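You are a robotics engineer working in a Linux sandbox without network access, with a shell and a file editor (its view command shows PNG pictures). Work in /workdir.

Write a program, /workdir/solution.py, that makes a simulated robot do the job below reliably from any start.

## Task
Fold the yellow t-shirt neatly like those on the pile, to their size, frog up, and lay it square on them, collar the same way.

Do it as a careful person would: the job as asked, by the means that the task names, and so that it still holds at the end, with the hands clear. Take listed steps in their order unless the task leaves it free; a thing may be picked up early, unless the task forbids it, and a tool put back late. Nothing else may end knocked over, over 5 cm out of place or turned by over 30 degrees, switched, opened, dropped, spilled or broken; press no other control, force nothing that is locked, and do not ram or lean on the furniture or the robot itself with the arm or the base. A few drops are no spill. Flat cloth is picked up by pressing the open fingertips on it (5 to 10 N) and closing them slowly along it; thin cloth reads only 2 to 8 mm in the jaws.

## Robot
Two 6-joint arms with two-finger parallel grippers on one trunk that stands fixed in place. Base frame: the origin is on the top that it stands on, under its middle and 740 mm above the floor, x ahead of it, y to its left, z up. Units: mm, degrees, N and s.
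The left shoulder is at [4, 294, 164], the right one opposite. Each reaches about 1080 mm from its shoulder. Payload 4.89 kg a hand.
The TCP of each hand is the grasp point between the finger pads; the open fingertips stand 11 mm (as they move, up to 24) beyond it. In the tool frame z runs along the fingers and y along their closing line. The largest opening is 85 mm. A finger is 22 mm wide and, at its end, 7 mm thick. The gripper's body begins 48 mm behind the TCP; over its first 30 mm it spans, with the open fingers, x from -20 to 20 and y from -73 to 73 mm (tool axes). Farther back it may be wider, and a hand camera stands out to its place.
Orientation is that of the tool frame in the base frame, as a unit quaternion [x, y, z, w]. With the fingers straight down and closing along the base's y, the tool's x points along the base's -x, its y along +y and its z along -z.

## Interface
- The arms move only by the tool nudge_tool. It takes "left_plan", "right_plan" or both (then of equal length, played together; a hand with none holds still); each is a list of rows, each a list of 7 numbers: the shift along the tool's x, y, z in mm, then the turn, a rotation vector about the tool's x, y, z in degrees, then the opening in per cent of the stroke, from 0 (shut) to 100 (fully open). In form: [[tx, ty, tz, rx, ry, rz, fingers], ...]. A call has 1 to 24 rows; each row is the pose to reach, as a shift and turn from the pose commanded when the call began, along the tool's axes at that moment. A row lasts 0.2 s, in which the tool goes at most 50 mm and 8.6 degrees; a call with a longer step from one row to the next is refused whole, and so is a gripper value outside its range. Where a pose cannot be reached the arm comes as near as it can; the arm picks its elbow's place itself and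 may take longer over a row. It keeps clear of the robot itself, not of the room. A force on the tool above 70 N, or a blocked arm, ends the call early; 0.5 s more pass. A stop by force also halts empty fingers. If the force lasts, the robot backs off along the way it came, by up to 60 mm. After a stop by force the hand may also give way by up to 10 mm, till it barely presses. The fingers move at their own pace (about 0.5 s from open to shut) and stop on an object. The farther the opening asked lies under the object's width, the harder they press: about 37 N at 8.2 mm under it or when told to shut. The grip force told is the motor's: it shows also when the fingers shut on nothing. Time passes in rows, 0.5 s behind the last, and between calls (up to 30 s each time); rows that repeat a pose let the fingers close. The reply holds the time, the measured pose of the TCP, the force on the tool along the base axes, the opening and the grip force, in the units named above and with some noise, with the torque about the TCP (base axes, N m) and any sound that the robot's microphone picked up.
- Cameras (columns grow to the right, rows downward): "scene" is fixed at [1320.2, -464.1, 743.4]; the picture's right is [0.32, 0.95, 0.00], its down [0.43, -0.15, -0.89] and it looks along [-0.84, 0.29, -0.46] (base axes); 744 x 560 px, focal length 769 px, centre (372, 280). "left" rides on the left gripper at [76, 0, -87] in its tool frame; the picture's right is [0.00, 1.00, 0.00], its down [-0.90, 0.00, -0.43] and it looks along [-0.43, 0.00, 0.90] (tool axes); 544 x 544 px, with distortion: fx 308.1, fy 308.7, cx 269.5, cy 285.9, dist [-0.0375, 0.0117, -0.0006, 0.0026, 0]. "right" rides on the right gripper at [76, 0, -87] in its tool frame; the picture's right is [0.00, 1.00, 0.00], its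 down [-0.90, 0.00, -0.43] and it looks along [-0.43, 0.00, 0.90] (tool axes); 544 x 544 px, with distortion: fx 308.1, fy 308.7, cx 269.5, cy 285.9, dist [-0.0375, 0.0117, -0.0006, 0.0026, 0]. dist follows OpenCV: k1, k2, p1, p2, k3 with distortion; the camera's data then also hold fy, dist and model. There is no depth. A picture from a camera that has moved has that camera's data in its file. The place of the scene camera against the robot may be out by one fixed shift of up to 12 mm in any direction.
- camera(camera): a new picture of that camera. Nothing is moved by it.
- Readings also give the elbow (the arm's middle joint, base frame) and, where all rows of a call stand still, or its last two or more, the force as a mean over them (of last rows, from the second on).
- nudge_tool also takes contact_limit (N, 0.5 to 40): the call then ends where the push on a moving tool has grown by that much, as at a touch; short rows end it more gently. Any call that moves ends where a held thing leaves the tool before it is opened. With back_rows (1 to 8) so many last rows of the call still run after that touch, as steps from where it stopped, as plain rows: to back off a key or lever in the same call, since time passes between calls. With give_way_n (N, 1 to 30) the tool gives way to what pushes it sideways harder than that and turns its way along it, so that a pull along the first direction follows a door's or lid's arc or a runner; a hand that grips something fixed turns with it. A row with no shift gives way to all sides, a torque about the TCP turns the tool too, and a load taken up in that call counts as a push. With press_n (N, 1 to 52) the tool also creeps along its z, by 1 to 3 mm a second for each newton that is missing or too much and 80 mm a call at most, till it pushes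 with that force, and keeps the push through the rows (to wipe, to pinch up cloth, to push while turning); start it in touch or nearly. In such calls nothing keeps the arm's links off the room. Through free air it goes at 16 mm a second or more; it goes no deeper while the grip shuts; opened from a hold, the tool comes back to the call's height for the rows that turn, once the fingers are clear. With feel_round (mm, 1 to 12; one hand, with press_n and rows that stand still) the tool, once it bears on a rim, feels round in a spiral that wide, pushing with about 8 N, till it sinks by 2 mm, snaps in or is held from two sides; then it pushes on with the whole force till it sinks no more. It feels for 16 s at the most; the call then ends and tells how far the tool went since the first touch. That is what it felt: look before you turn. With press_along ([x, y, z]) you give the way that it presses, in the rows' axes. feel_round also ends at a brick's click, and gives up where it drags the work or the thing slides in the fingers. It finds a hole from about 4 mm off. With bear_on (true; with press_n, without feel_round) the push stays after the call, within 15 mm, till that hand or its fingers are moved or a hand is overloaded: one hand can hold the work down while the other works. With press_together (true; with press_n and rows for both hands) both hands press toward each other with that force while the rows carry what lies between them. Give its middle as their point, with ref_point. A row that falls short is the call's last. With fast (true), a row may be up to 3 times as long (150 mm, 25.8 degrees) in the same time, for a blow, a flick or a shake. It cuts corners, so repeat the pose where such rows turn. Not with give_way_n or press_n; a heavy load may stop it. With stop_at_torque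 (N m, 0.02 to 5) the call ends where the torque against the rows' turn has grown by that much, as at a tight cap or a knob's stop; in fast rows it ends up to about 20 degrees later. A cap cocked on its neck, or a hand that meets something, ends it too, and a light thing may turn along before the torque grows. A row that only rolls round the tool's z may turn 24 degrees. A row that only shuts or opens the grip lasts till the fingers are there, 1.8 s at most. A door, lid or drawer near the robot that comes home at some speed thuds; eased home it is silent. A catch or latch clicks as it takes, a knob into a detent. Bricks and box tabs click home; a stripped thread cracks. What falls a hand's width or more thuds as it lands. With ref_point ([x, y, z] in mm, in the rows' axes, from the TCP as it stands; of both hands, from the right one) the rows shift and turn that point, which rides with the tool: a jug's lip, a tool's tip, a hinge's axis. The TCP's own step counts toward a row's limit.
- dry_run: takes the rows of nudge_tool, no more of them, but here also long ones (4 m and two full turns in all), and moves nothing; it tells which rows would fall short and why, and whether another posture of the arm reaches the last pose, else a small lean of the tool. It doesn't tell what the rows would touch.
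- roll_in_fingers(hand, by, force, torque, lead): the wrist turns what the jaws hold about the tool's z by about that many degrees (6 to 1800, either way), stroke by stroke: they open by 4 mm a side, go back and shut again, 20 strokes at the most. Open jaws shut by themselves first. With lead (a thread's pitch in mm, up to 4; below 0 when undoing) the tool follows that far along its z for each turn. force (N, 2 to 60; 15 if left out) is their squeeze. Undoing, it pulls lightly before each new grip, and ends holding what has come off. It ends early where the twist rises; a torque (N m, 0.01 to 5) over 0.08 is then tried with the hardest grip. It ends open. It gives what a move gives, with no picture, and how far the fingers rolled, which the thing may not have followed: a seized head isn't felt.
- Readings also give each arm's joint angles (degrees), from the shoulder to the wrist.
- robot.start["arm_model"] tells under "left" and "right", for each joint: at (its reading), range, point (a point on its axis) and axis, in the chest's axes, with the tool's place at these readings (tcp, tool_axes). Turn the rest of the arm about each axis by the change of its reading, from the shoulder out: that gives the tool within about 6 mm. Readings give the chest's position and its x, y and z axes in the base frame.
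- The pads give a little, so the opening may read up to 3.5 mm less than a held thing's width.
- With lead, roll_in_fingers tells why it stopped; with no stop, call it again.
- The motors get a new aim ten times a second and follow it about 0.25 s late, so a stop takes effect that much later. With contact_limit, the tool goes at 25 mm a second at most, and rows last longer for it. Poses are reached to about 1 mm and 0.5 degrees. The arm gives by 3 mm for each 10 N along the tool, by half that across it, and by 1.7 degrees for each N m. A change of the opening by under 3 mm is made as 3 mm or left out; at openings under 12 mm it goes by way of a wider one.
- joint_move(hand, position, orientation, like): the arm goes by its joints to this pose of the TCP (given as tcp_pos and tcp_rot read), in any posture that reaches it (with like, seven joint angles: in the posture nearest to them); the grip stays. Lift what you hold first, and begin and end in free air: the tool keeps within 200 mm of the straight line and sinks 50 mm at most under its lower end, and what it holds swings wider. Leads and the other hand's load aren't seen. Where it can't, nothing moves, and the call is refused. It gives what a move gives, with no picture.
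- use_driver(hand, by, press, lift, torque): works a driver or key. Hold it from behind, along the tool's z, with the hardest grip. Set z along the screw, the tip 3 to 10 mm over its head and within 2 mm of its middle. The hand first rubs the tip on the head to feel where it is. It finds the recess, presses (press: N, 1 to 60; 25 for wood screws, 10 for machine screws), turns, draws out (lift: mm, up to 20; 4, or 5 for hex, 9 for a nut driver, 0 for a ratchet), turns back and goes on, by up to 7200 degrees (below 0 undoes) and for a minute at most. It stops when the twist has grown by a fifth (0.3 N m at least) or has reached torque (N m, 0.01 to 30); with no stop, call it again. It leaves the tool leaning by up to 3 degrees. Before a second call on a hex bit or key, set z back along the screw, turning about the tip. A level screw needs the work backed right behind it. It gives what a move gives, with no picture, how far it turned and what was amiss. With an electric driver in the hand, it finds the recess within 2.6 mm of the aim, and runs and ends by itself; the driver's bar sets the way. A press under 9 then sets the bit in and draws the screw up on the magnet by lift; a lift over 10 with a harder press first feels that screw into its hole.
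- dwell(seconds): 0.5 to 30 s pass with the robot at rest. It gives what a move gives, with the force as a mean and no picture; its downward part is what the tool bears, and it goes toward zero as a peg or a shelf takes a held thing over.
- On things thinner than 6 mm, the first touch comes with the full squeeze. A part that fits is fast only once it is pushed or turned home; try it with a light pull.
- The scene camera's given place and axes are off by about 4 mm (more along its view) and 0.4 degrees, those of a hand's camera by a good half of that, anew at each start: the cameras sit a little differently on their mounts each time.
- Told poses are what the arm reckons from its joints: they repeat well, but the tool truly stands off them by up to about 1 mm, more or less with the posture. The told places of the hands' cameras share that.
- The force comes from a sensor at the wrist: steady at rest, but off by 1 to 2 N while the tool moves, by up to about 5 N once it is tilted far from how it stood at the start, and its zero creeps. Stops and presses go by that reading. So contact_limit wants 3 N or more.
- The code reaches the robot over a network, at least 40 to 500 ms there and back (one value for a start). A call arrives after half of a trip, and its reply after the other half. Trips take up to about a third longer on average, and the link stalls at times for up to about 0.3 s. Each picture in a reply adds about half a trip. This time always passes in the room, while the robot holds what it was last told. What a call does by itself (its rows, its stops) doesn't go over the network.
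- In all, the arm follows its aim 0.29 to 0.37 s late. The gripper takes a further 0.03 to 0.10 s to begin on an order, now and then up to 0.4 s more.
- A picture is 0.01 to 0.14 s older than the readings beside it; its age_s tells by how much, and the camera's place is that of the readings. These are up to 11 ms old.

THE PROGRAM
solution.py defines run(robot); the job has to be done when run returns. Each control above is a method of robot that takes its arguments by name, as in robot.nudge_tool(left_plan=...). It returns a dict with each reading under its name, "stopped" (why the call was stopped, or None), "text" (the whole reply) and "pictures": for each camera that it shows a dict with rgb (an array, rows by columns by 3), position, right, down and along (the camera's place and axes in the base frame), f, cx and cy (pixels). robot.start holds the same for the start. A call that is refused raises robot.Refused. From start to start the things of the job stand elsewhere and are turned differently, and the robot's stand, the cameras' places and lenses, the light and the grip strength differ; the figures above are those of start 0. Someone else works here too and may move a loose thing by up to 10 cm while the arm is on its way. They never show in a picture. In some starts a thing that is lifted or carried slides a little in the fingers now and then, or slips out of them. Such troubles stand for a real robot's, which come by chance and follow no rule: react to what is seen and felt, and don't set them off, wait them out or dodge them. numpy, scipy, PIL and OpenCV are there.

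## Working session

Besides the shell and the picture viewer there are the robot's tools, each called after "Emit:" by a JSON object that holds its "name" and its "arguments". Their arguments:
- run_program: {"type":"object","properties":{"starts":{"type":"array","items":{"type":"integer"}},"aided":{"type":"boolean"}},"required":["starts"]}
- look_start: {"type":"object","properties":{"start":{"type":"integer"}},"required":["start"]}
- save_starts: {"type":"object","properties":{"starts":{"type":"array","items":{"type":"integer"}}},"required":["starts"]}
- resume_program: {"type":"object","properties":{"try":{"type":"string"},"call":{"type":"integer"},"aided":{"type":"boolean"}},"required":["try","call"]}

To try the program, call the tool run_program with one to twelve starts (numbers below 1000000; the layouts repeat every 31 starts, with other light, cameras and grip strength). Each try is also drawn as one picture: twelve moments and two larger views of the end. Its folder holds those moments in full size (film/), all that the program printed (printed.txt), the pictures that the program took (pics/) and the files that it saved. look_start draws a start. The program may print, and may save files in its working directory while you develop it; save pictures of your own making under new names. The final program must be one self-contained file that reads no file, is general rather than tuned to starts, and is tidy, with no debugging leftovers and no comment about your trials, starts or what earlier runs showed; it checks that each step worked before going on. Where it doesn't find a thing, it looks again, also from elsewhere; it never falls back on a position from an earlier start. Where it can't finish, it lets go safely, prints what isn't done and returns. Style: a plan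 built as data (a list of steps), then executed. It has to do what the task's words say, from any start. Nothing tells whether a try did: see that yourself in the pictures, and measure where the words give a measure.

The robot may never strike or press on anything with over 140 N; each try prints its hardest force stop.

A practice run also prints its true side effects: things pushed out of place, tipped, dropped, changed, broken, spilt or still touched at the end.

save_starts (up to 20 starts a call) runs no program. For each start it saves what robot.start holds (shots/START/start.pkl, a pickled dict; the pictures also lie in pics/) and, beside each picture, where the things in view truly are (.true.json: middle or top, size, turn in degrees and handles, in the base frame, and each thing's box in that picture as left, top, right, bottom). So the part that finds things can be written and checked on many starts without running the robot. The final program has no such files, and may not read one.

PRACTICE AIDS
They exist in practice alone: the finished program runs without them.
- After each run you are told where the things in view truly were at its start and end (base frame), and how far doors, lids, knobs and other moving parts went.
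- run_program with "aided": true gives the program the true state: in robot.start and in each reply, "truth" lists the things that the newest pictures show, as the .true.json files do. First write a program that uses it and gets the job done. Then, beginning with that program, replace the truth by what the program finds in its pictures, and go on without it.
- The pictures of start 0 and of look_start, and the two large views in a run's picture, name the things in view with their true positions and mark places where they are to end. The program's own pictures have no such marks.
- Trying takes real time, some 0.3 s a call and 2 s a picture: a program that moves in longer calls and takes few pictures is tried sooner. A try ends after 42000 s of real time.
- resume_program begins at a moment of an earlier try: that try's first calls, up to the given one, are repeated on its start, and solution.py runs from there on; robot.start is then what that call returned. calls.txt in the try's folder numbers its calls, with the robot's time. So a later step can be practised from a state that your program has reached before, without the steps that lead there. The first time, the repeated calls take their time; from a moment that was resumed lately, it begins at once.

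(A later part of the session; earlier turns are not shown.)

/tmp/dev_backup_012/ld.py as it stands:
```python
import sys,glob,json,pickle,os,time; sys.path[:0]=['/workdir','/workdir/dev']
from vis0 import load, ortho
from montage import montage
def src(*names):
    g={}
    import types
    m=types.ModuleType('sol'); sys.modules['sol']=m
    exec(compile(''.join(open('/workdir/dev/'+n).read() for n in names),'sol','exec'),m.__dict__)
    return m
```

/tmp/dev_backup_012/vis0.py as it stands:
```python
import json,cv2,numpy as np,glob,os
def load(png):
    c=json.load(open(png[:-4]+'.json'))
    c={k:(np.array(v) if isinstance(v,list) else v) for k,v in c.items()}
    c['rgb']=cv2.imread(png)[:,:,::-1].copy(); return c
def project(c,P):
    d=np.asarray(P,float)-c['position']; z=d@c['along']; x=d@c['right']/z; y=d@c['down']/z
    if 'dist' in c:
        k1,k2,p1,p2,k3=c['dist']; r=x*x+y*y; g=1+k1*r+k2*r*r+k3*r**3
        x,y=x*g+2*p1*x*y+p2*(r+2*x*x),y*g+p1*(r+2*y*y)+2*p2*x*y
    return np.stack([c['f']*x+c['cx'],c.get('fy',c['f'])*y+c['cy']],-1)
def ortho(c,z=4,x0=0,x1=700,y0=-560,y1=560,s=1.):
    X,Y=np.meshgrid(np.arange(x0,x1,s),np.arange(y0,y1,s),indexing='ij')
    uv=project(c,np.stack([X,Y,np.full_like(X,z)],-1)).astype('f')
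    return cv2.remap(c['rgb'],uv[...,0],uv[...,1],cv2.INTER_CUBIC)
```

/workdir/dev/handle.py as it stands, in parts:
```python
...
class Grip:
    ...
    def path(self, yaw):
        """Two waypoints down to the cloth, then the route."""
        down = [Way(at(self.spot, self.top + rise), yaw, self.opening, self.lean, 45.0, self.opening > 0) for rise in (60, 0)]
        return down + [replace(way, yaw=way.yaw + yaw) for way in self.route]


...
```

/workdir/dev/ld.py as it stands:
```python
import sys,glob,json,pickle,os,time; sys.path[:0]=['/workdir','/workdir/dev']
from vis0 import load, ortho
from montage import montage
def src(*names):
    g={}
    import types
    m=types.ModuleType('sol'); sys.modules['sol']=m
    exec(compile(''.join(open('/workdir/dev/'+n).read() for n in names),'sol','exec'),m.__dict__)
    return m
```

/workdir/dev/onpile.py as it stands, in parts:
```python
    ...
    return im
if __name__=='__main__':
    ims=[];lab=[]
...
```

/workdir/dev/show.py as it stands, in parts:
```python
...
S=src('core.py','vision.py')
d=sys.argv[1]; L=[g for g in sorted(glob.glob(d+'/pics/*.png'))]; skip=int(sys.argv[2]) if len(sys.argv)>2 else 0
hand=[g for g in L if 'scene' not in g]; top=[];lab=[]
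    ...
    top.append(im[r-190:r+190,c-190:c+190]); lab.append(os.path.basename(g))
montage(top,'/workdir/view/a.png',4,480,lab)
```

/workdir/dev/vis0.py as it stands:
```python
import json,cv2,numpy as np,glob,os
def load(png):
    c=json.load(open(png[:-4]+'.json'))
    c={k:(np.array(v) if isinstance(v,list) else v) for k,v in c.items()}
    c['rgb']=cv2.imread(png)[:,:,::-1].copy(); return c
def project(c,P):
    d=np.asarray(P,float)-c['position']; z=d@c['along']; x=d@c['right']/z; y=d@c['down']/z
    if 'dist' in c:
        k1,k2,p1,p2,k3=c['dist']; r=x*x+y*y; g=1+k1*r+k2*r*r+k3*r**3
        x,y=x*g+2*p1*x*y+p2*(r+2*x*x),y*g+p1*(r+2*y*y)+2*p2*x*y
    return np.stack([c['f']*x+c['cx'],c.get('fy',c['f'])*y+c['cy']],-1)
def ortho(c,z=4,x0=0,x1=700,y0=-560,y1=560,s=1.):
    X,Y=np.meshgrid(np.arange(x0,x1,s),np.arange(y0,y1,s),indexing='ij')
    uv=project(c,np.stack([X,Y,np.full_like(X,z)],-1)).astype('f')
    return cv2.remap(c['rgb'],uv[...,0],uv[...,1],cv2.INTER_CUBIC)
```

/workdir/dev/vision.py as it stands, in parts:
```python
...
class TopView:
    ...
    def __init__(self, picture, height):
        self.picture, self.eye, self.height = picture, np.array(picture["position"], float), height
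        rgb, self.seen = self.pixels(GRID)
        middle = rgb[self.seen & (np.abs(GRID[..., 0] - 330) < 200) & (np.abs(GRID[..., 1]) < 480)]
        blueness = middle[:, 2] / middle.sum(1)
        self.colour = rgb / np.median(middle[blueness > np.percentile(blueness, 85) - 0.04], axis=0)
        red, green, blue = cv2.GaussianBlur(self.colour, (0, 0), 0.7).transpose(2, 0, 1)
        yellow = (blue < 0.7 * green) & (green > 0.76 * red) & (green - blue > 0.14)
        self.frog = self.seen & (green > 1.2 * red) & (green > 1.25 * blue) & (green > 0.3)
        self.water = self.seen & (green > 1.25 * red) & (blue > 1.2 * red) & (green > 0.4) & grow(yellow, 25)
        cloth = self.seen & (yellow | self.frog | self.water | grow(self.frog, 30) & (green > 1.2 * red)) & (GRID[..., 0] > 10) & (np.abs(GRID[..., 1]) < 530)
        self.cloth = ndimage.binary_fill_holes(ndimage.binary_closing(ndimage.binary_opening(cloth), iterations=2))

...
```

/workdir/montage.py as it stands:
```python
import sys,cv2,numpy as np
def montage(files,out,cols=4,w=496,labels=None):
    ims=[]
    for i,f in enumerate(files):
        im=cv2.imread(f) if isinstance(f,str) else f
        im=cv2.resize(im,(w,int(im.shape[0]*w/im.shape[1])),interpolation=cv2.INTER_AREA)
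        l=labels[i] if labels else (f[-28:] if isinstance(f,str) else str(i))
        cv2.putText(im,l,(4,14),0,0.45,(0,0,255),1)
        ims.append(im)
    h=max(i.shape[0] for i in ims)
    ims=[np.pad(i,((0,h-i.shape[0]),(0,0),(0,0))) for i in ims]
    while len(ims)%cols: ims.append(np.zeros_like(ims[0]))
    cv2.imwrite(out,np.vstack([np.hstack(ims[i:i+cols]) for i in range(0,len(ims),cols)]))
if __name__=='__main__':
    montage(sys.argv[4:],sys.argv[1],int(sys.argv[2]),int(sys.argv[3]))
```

Emit:
{"name": "run_program", "arguments": {"starts": [31,32,33,34,38,40,44,48,51,53,57,61], "aided": true}}

```text
start 31: the program ran to its end; ended at 181 s after 68 calls; force stops 0; side effects: none; picture: runs/013_start31/film.png
truly, at the start (base frame, mm): yellow t-shirt middle [414.0, -74.0, 26.0], its own corners (two of the hem, then the upper outer ends) [[395.0, -73.0, 1.0], [445.0, -117.0, 1.0], [477.0, -145.0, 5.0], [329.0, -24.0, 1.0]], the middle of its top edge [450.0, -183.0, 1.0], 24% lying open; empty portion cup middle [534.0, -584.0, 15.0], turned 90.0 degrees; empty portion cup middle [590.0, -610.0, 15.0], turned 90.0 degrees; empty portion cup middle [450.0, -616.0, 15.0], turned 90.0 degrees; empty baking case middle [488.0, -706.0, 15.0], turned 90.0 degrees; empty baking case middle [580.0, -720.0, 15.0], turned 90.0 degrees; folded yellow t-shirt middle [299.0, 287.0, 31.0], turned 125.0 degrees; sprinkle dish middle [320.0, -620.0, 23.0], turned 90.0 degrees; folded yellow t-shirt middle [297.0, 298.0, 10.0], turned 122.0 degrees
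truly, at the end (base frame, mm): yellow t-shirt middle [295.0, 283.0, 57.0], its own corners (two of the hem, then the upper outer ends) [[257.0, 189.0, 52.0], [216.0, 270.0, 59.0], [274.0, 281.0, 61.0], [260.0, 279.0, 52.0]], the middle of its top edge [216.0, 223.0, 50.0], 26% lying open; folded yellow t-shirt middle [299.0, 287.0, 31.0], turned 125.0 degrees; folded yellow t-shirt middle [297.0, 298.0, 10.0], turned 122.0 degrees
The shirt lies folded on the pile.

start 32: the program ran to its end; ended at 214 s after 74 calls; force stops 0; side effects: none; picture: runs/013_start32/film.png
truly, at the start (base frame, mm): yellow t-shirt middle [229.0, 80.0, 26.0], its own corners (two of the hem, then the upper outer ends) [[245.0, 68.0, 1.0], [228.0, 133.0, 1.0], [217.0, 174.0, 5.0], [272.0, -10.0, 1.0]], the middle of its top edge [261.0, 190.0, 1.0], 24% lying open; lid middle [590.0, 645.0, 66.0], turned -90.0 degrees; teaspoon middle [566.0, 793.0, 7.0], turned -4.0 degrees; side plate middle [370.0, 760.0, 10.0], turned -90.0 degrees; sprinkle dish middle [280.0, 620.0, 23.0], turned -90.0 degrees; folded yellow t-shirt middle [160.0, -185.0, 31.0], turned -87.0 degrees
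truly, at the end (base frame, mm): yellow t-shirt middle [498.0, 0.0, 8.0], its own corners (two of the hem, then the upper outer ends) [[553.0, 249.0, 2.0], [374.0, 25.0, 20.0], [627.0, -230.0, 12.0], [313.0, 88.0, 5.0]], the middle of its top edge [432.0, -143.0, 10.0], 57% lying open; folded yellow t-shirt middle [160.0, -185.0, 31.0], turned -87.0 degrees
Not done: spread the shirt face down; fold in the first side; fold in the second side; fold the hem up to the shoulders; turn the shirt over onto the pile; smooth the shoulders.

start 33: the program ran to its end; ended at 209 s after 73 calls; force stops 0; side effects: none; picture: runs/013_start33/film.png
truly, at the start (base frame, mm): yellow t-shirt middle [210.0, 71.0, 26.0], its own corners (two of the hem, then the upper outer ends) [[228.0, 67.0, 1.0], [186.0, 119.0, 1.0], [159.0, 152.0, 5.0], [285.0, 8.0, 1.0]], the middle of its top edge [193.0, 185.0, 1.0], 24% lying open; lid middle [590.0, 645.0, 66.0], turned -90.0 degrees; sprinkle dish middle [280.0, 620.0, 23.0], turned -90.0 degrees; take-home box middle [590.0, 645.0, 34.0], turned -90.0 degrees; side plate middle [370.0, 760.0, 10.0], turned -90.0 degrees; empty baking case middle [204.0, 732.0, 15.0], turned -90.0 degrees; teaspoon middle [566.0, 793.0, 7.0], turned -4.0 degrees
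truly, at the end (base frame, mm): yellow t-shirt middle [408.0, 35.0, 5.0], its own corners (two of the hem, then the upper outer ends) [[605.0, 190.0, 21.0], [616.0, -84.0, 32.0], [288.0, -168.0, 8.0], [303.0, 256.0, 10.0]], the middle of its top edge [214.0, 18.0, 2.0], 90% lying open; folded yellow t-shirt middle [317.0, -333.0, 31.0], turned -109.0 degrees; folded yellow t-shirt middle [312.0, -338.0, 10.0], turned -111.0 degrees
Not done: spread the shirt face down; fold in the first side; fold in the second side; fold the hem up to the shoulders; turn the shirt over onto the pile; smooth the shoulders.

start 34: the program ran to its end; ended at 161 s after 60 calls; force stops 0; side effects: none; picture: runs/013_start34/film.png
truly, at the start (base frame, mm): yellow t-shirt middle [345.0, -120.0, 26.0], its own corners (two of the hem, then the upper outer ends) [[327.0, -114.0, 1.0], [363.0, -171.0, 1.0], [387.0, -206.0, 5.0], [276.0, -49.0, 1.0]], the middle of its top edge [350.0, -235.0, 1.0], 24% lying open; empty portion cup middle [534.0, -584.0, 15.0], turned 90.0 degrees; empty portion cup middle [590.0, -610.0, 15.0], turned 90.0 degrees; empty portion cup middle [450.0, -616.0, 15.0], turned 90.0 degrees; empty baking case middle [488.0, -706.0, 15.0], turned 90.0 degrees; sprinkle dish middle [320.0, -620.0, 23.0], turned 90.0 degrees; empty baking case middle [580.0, -720.0, 15.0], turned 90.0 degrees; folded yellow t-shirt middle [342.0, 301.0, 31.0], turned 70.0 degrees; empty baking case middle [396.0, -732.0, 15.0], turned 90.0 degrees; folded yellow t-shirt middle [348.0, 306.0, 10.0], turned 68.0 degrees
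truly, at the end (base frame, mm): yellow t-shirt middle [353.0, 262.0, 56.0], its own corners (two of the hem, then the upper outer ends) [[248.0, 307.0, 45.0], [379.0, 105.0, 7.0], [387.0, 319.0, 43.0], [319.0, 284.0, 46.0]], the middle of its top edge [263.0, 352.0, 44.0], 30% lying open; folded yellow t-shirt middle [342.0, 301.0, 31.0], turned 70.0 degrees; folded yellow t-shirt middle [348.0, 306.0, 10.0], turned 68.0 degrees
Not done: turn the shirt over onto the pile; smooth the shoulders.

start 38: the program ran to its end; ended at 280 s after 98 calls; force stops 0; side effects: none; picture: runs/013_start38/film.png
truly, at the start (base frame, mm): yellow t-shirt middle [281.0, -149.0, 26.0], its own corners (two of the hem, then the upper outer ends) [[265.0, -139.0, 1.0], [287.0, -202.0, 1.0], [302.0, -241.0, 5.0], [230.0, -64.0, 1.0]], the middle of its top edge [260.0, -262.0, 1.0], 24% lying open; empty portion cup middle [490.0, -610.0, 15.0], turned 90.0 degrees; empty portion cup middle [434.0, -584.0, 15.0], turned 90.0 degrees; empty baking case middle [480.0, -720.0, 15.0], turned 90.0 degrees; empty baking case middle [388.0, -706.0, 15.0], turned 90.0 degrees; folded yellow t-shirt middle [212.0, 213.0, 31.0], turned 65.0 degrees; folded yellow t-shirt middle [218.0, 215.0, 10.0], turned 63.0 degrees
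truly, at the end (base frame, mm): yellow t-shirt middle [259.0, 204.0, 49.0], its own corners (two of the hem, then the upper outer ends) [[116.0, 162.0, 51.0], [160.0, 300.0, 55.0], [233.0, 256.0, 58.0], [390.0, 134.0, 1.0]], the middle of its top edge [242.0, 273.0, 74.0], 37% lying open; folded yellow t-shirt middle [207.0, 216.0, 31.0], turned 67.0 degrees; folded yellow t-shirt middle [213.0, 219.0, 10.0], turned 64.0 degrees
Not done: turn the shirt over onto the pile; smooth the shoulders.

start 40: the program ran to its end; ended at 172 s after 60 calls; force stops 0; side effects: none; picture: runs/013_start40/film.png
truly, at the start (base frame, mm): yellow t-shirt middle [369.0, -109.0, 26.0], its own corners (two of the hem, then the upper outer ends) [[350.0, -109.0, 1.0], [401.0, -152.0, 1.0], [433.0, -179.0, 5.0], [282.0, -61.0, 1.0]], the middle of its top edge [407.0, -218.0, 1.0], 24% lying open; folded yellow t-shirt middle [462.0, 188.0, 31.0], turned 90.0 degrees; folded yellow t-shirt middle [463.0, 197.0, 10.0], turned 87.0 degrees; empty portion cup middle [534.0, -584.0, 15.0], turned 90.0 degrees; empty portion cup middle [450.0, -616.0, 15.0], turned 90.0 degrees
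truly, at the end (base frame, mm): yellow t-shirt middle [477.0, 191.0, 58.0], its own corners (two of the hem, then the upper outer ends) [[401.0, 121.0, 51.0], [394.0, 227.0, 55.0], [482.0, 223.0, 52.0], [463.0, 153.0, 53.0]], the middle of its top edge [389.0, 193.0, 51.0], 25% lying open; folded yellow t-shirt middle [462.0, 188.0, 31.0], turned 90.0 degrees; folded yellow t-shirt middle [463.0, 197.0, 10.0], turned 87.0 degrees
The shirt lies folded on the pile.

start 44: the program ran to its end; ended at 102 s after 44 calls; force stops 0; side effects: party tee on the floor; picture: runs/013_start44/film.png
truly, at the start (base frame, mm): yellow t-shirt middle [368.0, -141.0, 26.0], its own corners (two of the hem, then the upper outer ends) [[354.0, -128.0, 1.0], [363.0, -195.0, 1.0], [369.0, -236.0, 5.0], [336.0, -48.0, 1.0]], the middle of its top edge [323.0, -247.0, 1.0], 24% lying open; folded yellow t-shirt middle [428.0, 215.0, 31.0], turned 122.0 degrees; empty portion cup middle [534.0, -584.0, 15.0], turned 90.0 degrees; empty portion cup middle [450.0, -616.0, 15.0], turned 90.0 degrees; folded yellow t-shirt middle [425.0, 226.0, 10.0], turned 119.0 degrees; empty portion cup middle [590.0, -610.0, 15.0], turned 90.0 degrees; sprinkle dish middle [320.0, -620.0, 23.0], turned 90.0 degrees; empty baking case middle [488.0, -706.0, 15.0], turned 90.0 degrees; empty baking case middle [396.0, -732.0, 15.0], turned 90.0 degrees; empty baking case middle [580.0, -720.0, 15.0], turned 90.0 degrees
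truly, at the end (base frame, mm): folded yellow t-shirt middle [428.0, 215.0, 31.0], turned 122.0 degrees; folded yellow t-shirt middle [425.0, 226.0, 10.0], turned 119.0 degrees
Stopped: the shirt is not in sight.
Not done: spread the shirt face down; fold in the first side; fold in the second side; fold the hem up to the shoulders; turn the shirt over onto the pile; smooth the shoulders.

start 48: the program ran to its end; ended at 201 s after 70 calls; force stops 0; side effects: none; picture: runs/013_start48/film.png
truly, at the start (base frame, mm): yellow t-shirt middle [226.0, 77.0, 26.0], its own corners (two of the hem, then the upper outer ends) [[245.0, 77.0, 1.0], [191.0, 118.0, 1.0], [158.0, 143.0, 5.0], [315.0, 34.0, 1.0]], the middle of its top edge [182.0, 183.0, 1.0], 24% lying open; lid middle [590.0, 645.0, 66.0], turned -90.0 degrees; take-home box middle [590.0, 645.0, 34.0], turned -90.0 degrees; sprinkle dish middle [280.0, 620.0, 23.0], turned -90.0 degrees; side plate middle [370.0, 760.0, 10.0], turned -90.0 degrees; empty portion cup middle [150.0, 616.0, 15.0], turned -90.0 degrees; folded yellow t-shirt middle [271.0, -212.0, 31.0], turned -77.0 degrees
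truly, at the end (base frame, mm): yellow t-shirt middle [239.0, -221.0, 63.0], its own corners (two of the hem, then the upper outer ends) [[333.0, -137.0, 64.0], [314.0, -237.0, 52.0], [285.0, -259.0, 60.0], [164.0, -149.0, 51.0]], the middle of its top edge [301.0, -209.0, 75.0], 25% lying open; folded yellow t-shirt middle [266.0, -215.0, 31.0], turned -76.0 degrees; folded yellow t-shirt middle [270.0, -216.0, 10.0], turned -79.0 degrees
Not done: turn the shirt over onto the pile; smooth the shoulders.

start 51: the program ran to its end; ended at 178 s after 69 calls; force stops 0; side effects: none; picture: runs/013_start51/film.png
truly, at the start (base frame, mm): yellow t-shirt middle [231.0, -95.0, 26.0], its own corners (two of the hem, then the upper outer ends) [[216.0, -84.0, 1.0], [233.0, -149.0, 1.0], [245.0, -190.0, 5.0], [187.0, -7.0, 1.0]], the middle of its top edge [201.0, -206.0, 1.0], 24% lying open; empty portion cup middle [434.0, -584.0, 15.0], turned 90.0 degrees; empty portion cup middle [490.0, -610.0, 15.0], turned 90.0 degrees; empty portion cup middle [350.0, -616.0, 15.0], turned 90.0 degrees; empty baking case middle [480.0, -720.0, 15.0], turned 90.0 degrees; empty baking case middle [388.0, -706.0, 15.0], turned 90.0 degrees; folded yellow t-shirt middle [268.0, 255.0, 31.0], turned 106.0 degrees; sprinkle dish middle [220.0, -620.0, 23.0], turned 90.0 degrees; empty baking case middle [296.0, -732.0, 15.0], turned 90.0 degrees
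truly, at the end (base frame, mm): yellow t-shirt middle [342.0, -64.0, 7.0], its own corners (two of the hem, then the upper outer ends) [[118.0, -178.0, 2.0], [123.0, 38.0, 25.0], [439.0, -14.0, 10.0], [430.0, -187.0, 1.0]], the middle of its top edge [539.0, -51.0, 2.0], 69% lying open; folded yellow t-shirt middle [268.0, 255.0, 31.0], turned 106.0 degrees; folded yellow t-shirt middle [266.0, 258.0, 10.0], turned 104.0 degrees
Not done: fold in the second side; fold the hem up to the shoulders; turn the shirt over onto the pile; smooth the shoulders.

start 53: the program ran to its end; ended at 184 s after 69 calls; force stops 0; side effects: none; picture: runs/013_start53/film.png
truly, at the start (base frame, mm): yellow t-shirt middle [245.0, 144.0, 26.0], its own corners (two of the hem, then the upper outer ends) [[264.0, 139.0, 1.0], [223.0, 192.0, 1.0], [197.0, 226.0, 5.0], [320.0, 79.0, 1.0]], the middle of its top edge [231.0, 258.0, 1.0], 24% lying open; lid middle [590.0, 645.0, 66.0], turned -90.0 degrees; take-home box middle [590.0, 645.0, 34.0], turned -90.0 degrees; sprinkle dish middle [280.0, 620.0, 23.0], turned -90.0 degrees; side plate middle [370.0, 760.0, 10.0], turned -90.0 degrees; empty portion cup middle [150.0, 616.0, 15.0], turned -90.0 degrees; folded yellow t-shirt middle [327.0, -313.0, 31.0], turned -122.0 degrees; empty baking case middle [204.0, 732.0, 15.0], turned -90.0 degrees; teaspoon middle [566.0, 793.0, 7.0], turned -4.0 degrees
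truly, at the end (base frame, mm): yellow t-shirt middle [251.0, -225.0, 51.0], its own corners (two of the hem, then the upper outer ends) [[292.0, -153.0, 94.0], [363.0, -218.0, 42.0], [220.0, -338.0, 44.0], [249.0, -157.0, 20.0]], the middle of its top edge [258.0, -224.0, 104.0], 20% lying open; folded yellow t-shirt middle [327.0, -313.0, 31.0], turned -122.0 degrees; folded yellow t-shirt middle [319.0, -315.0, 10.0], turned -125.0 degrees
Not done: turn the shirt over onto the pile; smooth the shoulders.

start 57: the program ran to its end; ended at 179 s after 65 calls; force stops 0; side effects: none; picture: runs/013_start57/film.png
truly, at the start (base frame, mm): yellow t-shirt middle [288.0, -64.0, 26.0], its own corners (two of the hem, then the upper outer ends) [[269.0, -61.0, 1.0], [314.0, -110.0, 1.0], [343.0, -141.0, 5.0], [208.0, -5.0, 1.0]], the middle of its top edge [312.0, -176.0, 1.0], 24% lying open; empty portion cup middle [434.0, -584.0, 15.0], turned 90.0 degrees; empty portion cup middle [490.0, -610.0, 15.0], turned 90.0 degrees; empty portion cup middle [350.0, -616.0, 15.0], turned 90.0 degrees; empty baking case middle [388.0, -706.0, 15.0], turned 90.0 degrees; empty baking case middle [480.0, -720.0, 15.0], turned 90.0 degrees; folded yellow t-shirt middle [330.0, 169.0, 31.0], turned 113.0 degrees; sprinkle dish middle [220.0, -620.0, 23.0], turned 90.0 degrees; folded yellow t-shirt middle [328.0, 178.0, 10.0], turned 111.0 degrees; empty baking case middle [296.0, -732.0, 15.0], turned 90.0 degrees
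truly, at the end (base frame, mm): yellow t-shirt middle [399.0, -171.0, 14.0], its own corners (two of the hem, then the upper outer ends) [[407.0, -318.0, 7.0], [493.0, -173.0, 16.0], [415.0, -146.0, 11.0], [418.0, -196.0, 19.0]], the middle of its top edge [521.0, -203.0, 2.0], 32% lying open; folded yellow t-shirt middle [330.0, 169.0, 31.0], turned 113.0 degrees; folded yellow t-shirt middle [328.0, 178.0, 10.0], turned 111.0 degrees
Not done: fold the hem up to the shoulders; turn the shirt over onto the pile; smooth the shoulders.

start 61: the program ran to its end; ended at 219 s after 72 calls; force stops 0; side effects: none; picture: runs/013_start61/film.png
truly, at the start (base frame, mm): yellow t-shirt middle [231.0, 51.0, 26.0], its own corners (two of the hem, then the upper outer ends) [[245.0, 39.0, 1.0], [234.0, 105.0, 1.0], [227.0, 146.0, 5.0], [265.0, -41.0, 1.0]], the middle of its top edge [273.0, 159.0, 1.0], 24% lying open; lid middle [590.0, 645.0, 66.0], turned -90.0 degrees; take-home box middle [590.0, 645.0, 34.0], turned -90.0 degrees; sprinkle dish middle [280.0, 620.0, 23.0], turned -90.0 degrees; teaspoon middle [566.0, 793.0, 7.0], turned -4.0 degrees; side plate middle [370.0, 760.0, 10.0], turned -90.0 degrees
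truly, at the end (base frame, mm): yellow t-shirt middle [394.0, 52.0, 5.0], its own corners (two of the hem, then the upper outer ends) [[589.0, 194.0, 18.0], [590.0, -90.0, 21.0], [298.0, -67.0, 1.0], [315.0, 270.0, 3.0]], the middle of its top edge [199.0, 47.0, 2.0], 87% lying open; folded yellow t-shirt middle [279.0, -314.0, 31.0], turned -69.0 degrees; folded yellow t-shirt middle [282.0, -321.0, 10.0], turned -72.0 degrees
Not done: spread the shirt face down; fold in the first side; fold in the second side; fold the hem up to the shoulders; turn the shirt over onto the pile; smooth the shoulders.
```

```bash
cd /workdir && cat > dev/seq.py <<'E'
# seq.py cols runs[:from[:to]]... : ortho views of the shirt camera at every look, with the move that followed
import sys,re; sys.path.insert(0,'/workdir/dev')
from ld import *
import numpy as np, cv2
def looks(d):
    out=[]
    for g in sorted(glob.glob(d+'/pics/*.png')):
        if 'scene' in g or '/000_' in g: continue
        c=json.load(open(g[:-4]+'.json'))
        if c['position'][2]>580: out.append(g)
    return out
def marks(d):
    m={}; n=0
    for l in open(d+'/log.txt'):
        r=re.match(r'#(\d+) pic',l)
        if r: n=int(r[1]); m[n]=dict(t='',g=[])
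        elif not n: continue
        elif l.startswith('MOVE'): m[n]['t']+=' '+l[5:].strip()
        elif l.startswith('STEP') and 'spread' not in l: m[n]['t']+=' '+l[5:].strip().replace('fold ','').replace('in the ','')[:14]
        elif l.startswith('face up True'): m[n]['t']+=' FLIP'
        elif l.startswith('setback'): m[n]['t']+=' !'
        elif l.startswith('take'): m[n]['g']+=[(float(a),float(b),float(c)) for a,b,c in re.findall(r'array\(\[ *(-?[\d.]+) *, *(-?[\d.]+) *\]\), (-?\d+)',l)]
    ks=sorted(m); P=allpics(d); out={}
    for i,(k,g) in enumerate(zip(ks,P)): out[g]=m[k]
    L=looks(d); last=None
    for g in P:
        if g in L: last=g
        elif last and g in out: out[last]=dict(t=out[last]['t']+out[g]['t'],g=out[last]['g']+out[g]['g'])
    return out
def allpics(d): return [g for g in sorted(glob.glob(d+'/pics/*.png')) if '/000_' not in g]
if __name__=='__main__':
    cols=int(sys.argv[1]); ims=[];lab=[]
    for d in sys.argv[2:]:
        d,*r=d.split(':'); L=looks(d); M=marks(d)
        if r: L=L[int(r[0]):int(r[1]) if len(r)>1 else None]
        for g in L:
            c=load(g); y0=-460 if c['position'][1]<0 else -300
            im=ortho(c,x0=70,x1=690,y0=y0,y1=y0+760,s=2)[:,:,::-1].copy(); k=M.get(g,dict(t='',g=[]))
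            for x,y,yaw in k['g']:
                h=19.5*np.array([-np.sin(np.radians(yaw)),np.cos(np.radians(yaw))]); P=lambda q:(int((q[1]-y0)/2),int((q[0]-70)/2))
                cv2.line(im,P([x,y]-h),P([x,y]+h),(255,0,0),2)
            ims.append(im); lab.append(d.split('start')[1]+'/'+os.path.basename(g)[:3]+k['t'])
        while len(ims)%cols: ims.append(np.zeros_like(ims[0])); lab.append('')
    montage(ims,'/workdir/view/a.png',cols,min(380,1960//cols),lab)
E
python3 dev/seq.py 6 runs/013_start32 runs/013_start33 runs/013_start61 && cp view/a.png view/b.png; python3 dev/seq.py 6 runs/013_start44 runs/013_start51 runs/013_start57
```

```text
(no output)
```

View /workdir/view/b.png

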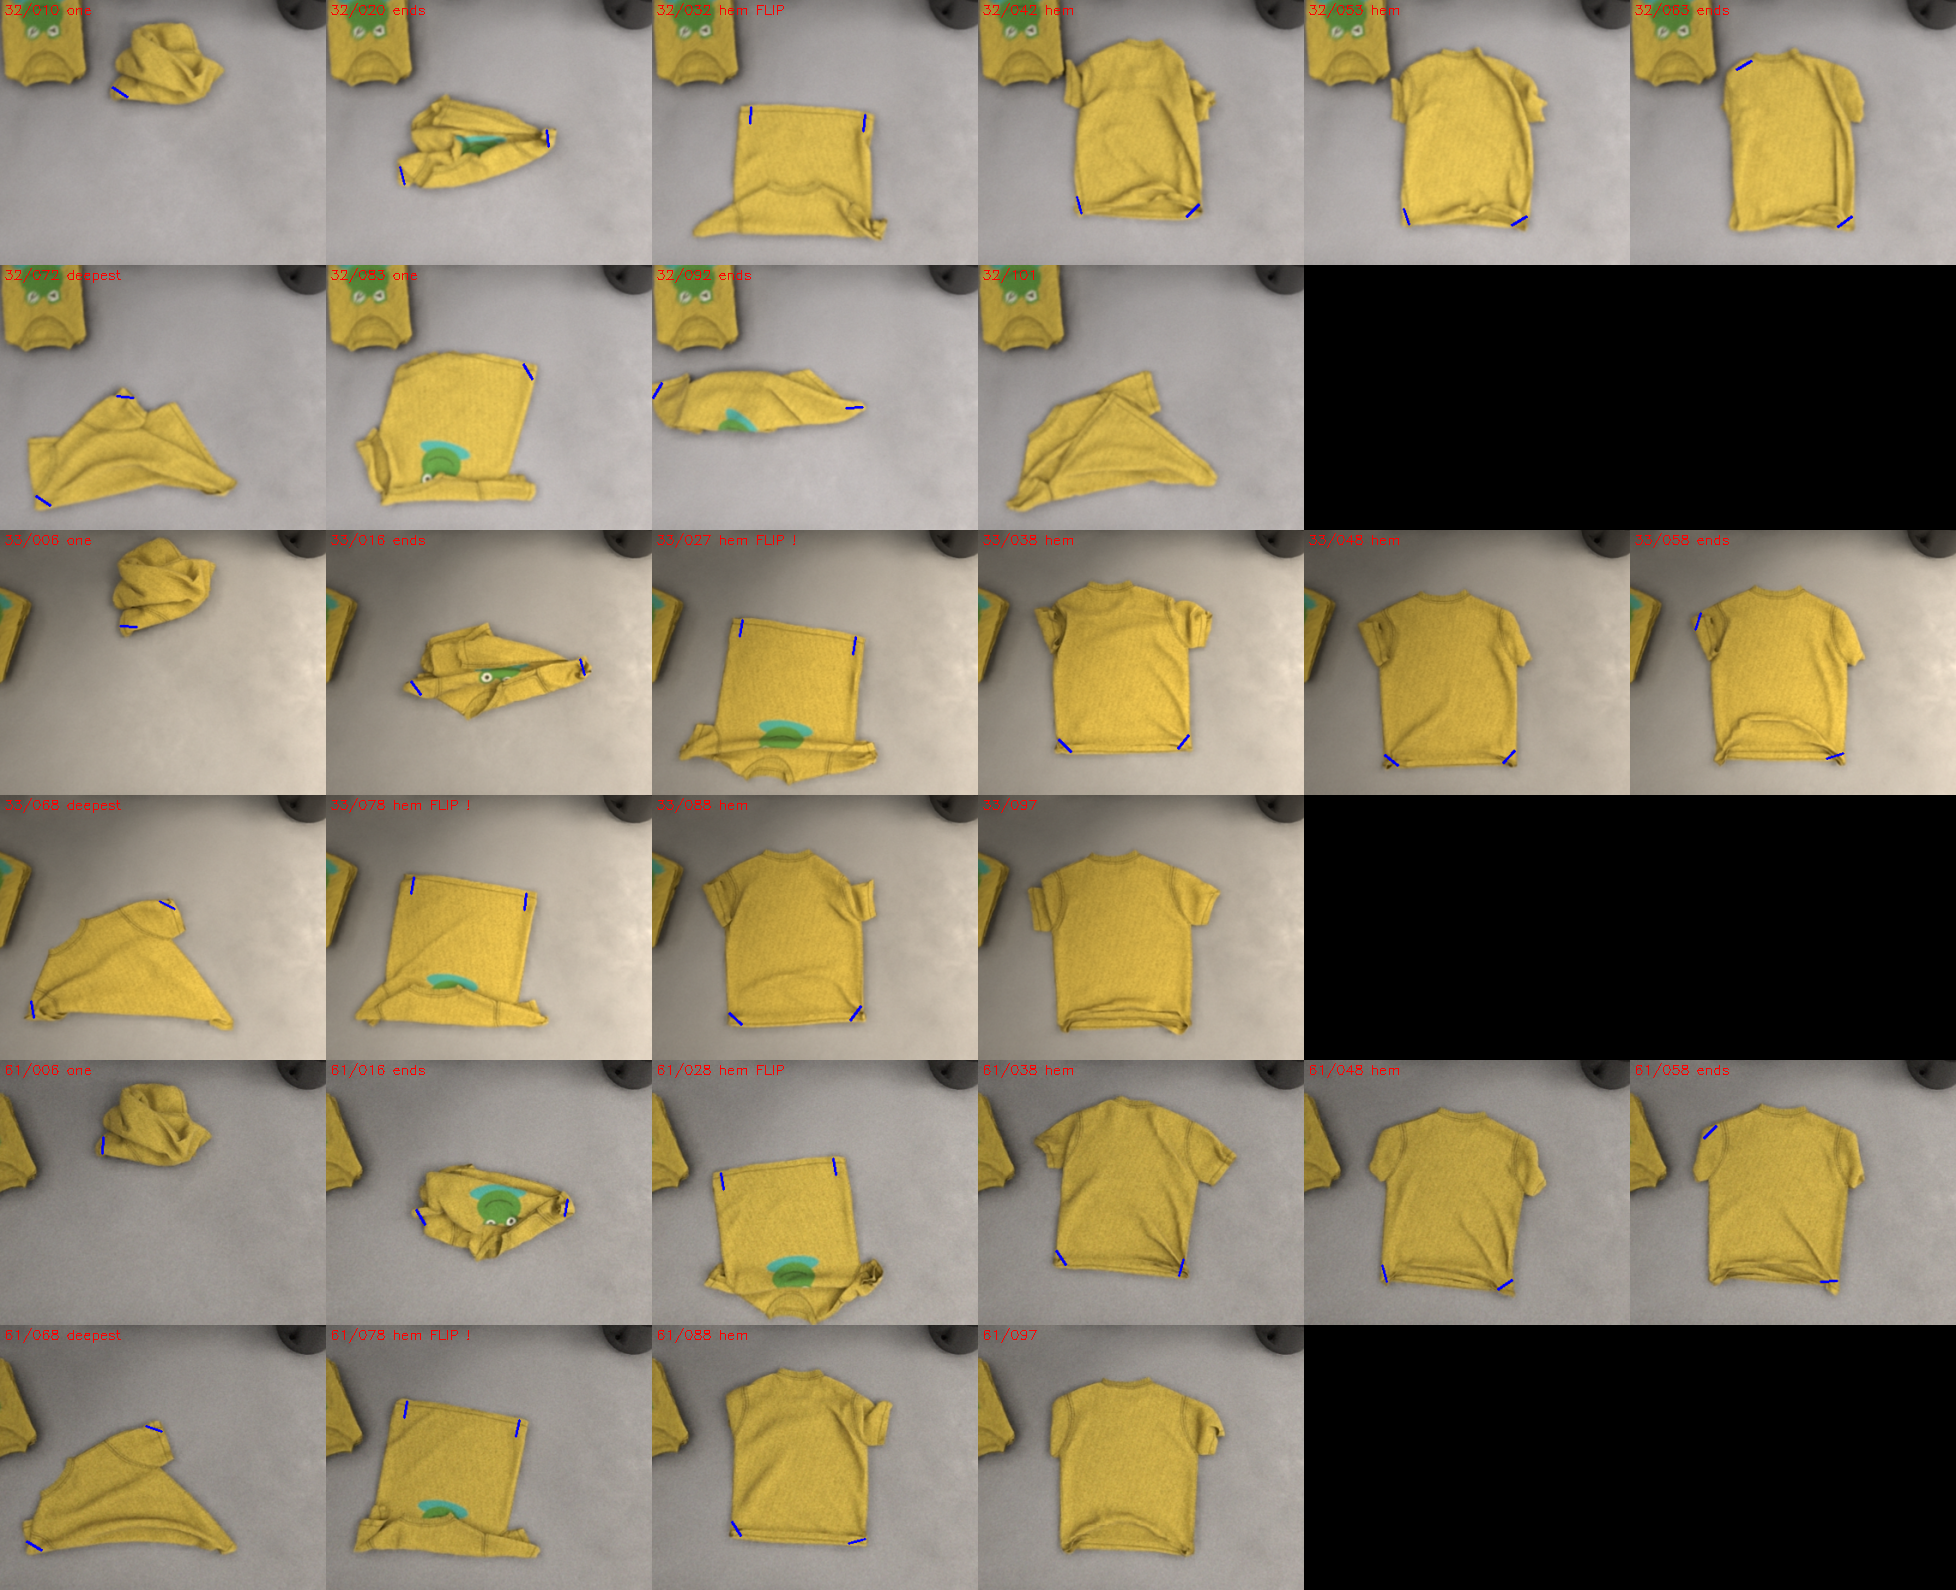

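View /workdir/view/a.png

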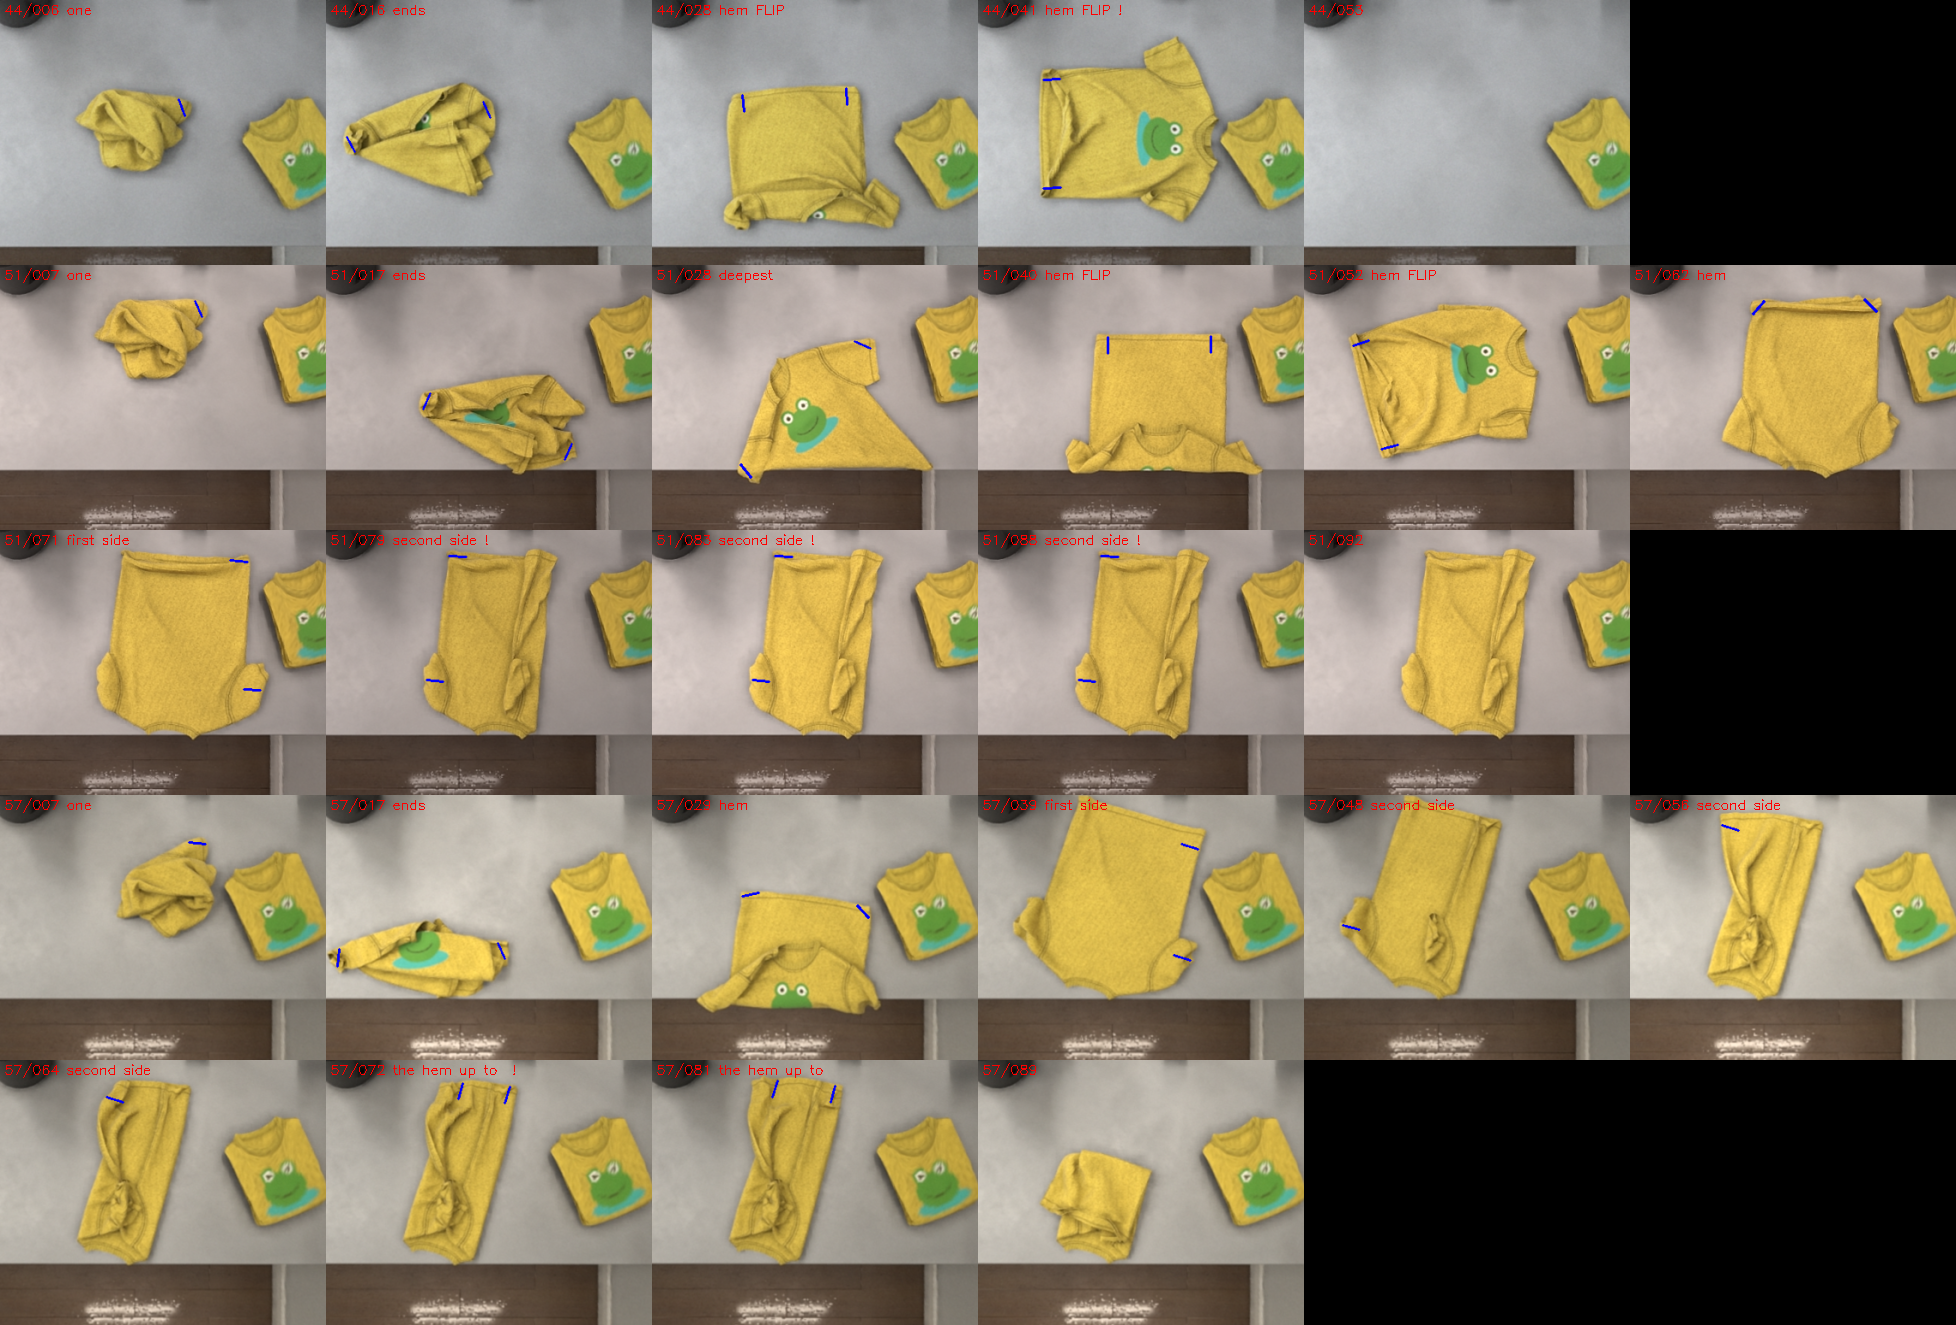

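```bash
cd /workdir && python3 dev/seq.py 6 runs/013_start31 runs/013_start34 runs/013_start40 && cp view/a.png view/b.png; python3 dev/seq.py 7 runs/013_start38 runs/013_start48 runs/013_start53; grep -H setback runs/013_*/log.txt | cut -c1-260
```

```text
runs/013_start31/log.txt:setback the left hand fell short
runs/013_start33/log.txt:setback stopped in row 17 (right hand): the arm was blocked (hand on something outside); the commanded pose is now the measured one
runs/013_start33/log.txt:setback stopped in row 16 (left hand): the arm was blocked (hand on something outside); the commanded pose is now the measured one
runs/013_start38/log.txt:setback a pinch came up empty
runs/013_start38/log.txt:setback the left hand fell short
runs/013_start44/log.txt:setback row 1 steps farther than a row can; nothing moved
runs/013_start48/log.txt:setback stopped in row 13 (right hand): the arm was blocked; the commanded pose is now the measured one
runs/013_start51/log.txt:setback the arms have no room for a move
runs/013_start51/log.txt:setback the arms have no room for a move
runs/013_start51/log.txt:setback the arms have no room for a move
runs/013_start53/log.txt:setback stopped in row 17 (right hand): the arm was blocked (hand on something outside); the commanded pose is now the measured one
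runs/013_start53/log.txt:setback the left hand fell short
runs/013_start57/log.txt:setback a pinch came up empty
runs/013_start61/log.txt:setback stopped in row 17 (left hand): the arm was blocked (hand on something outside); the commanded pose is now the measured one
```

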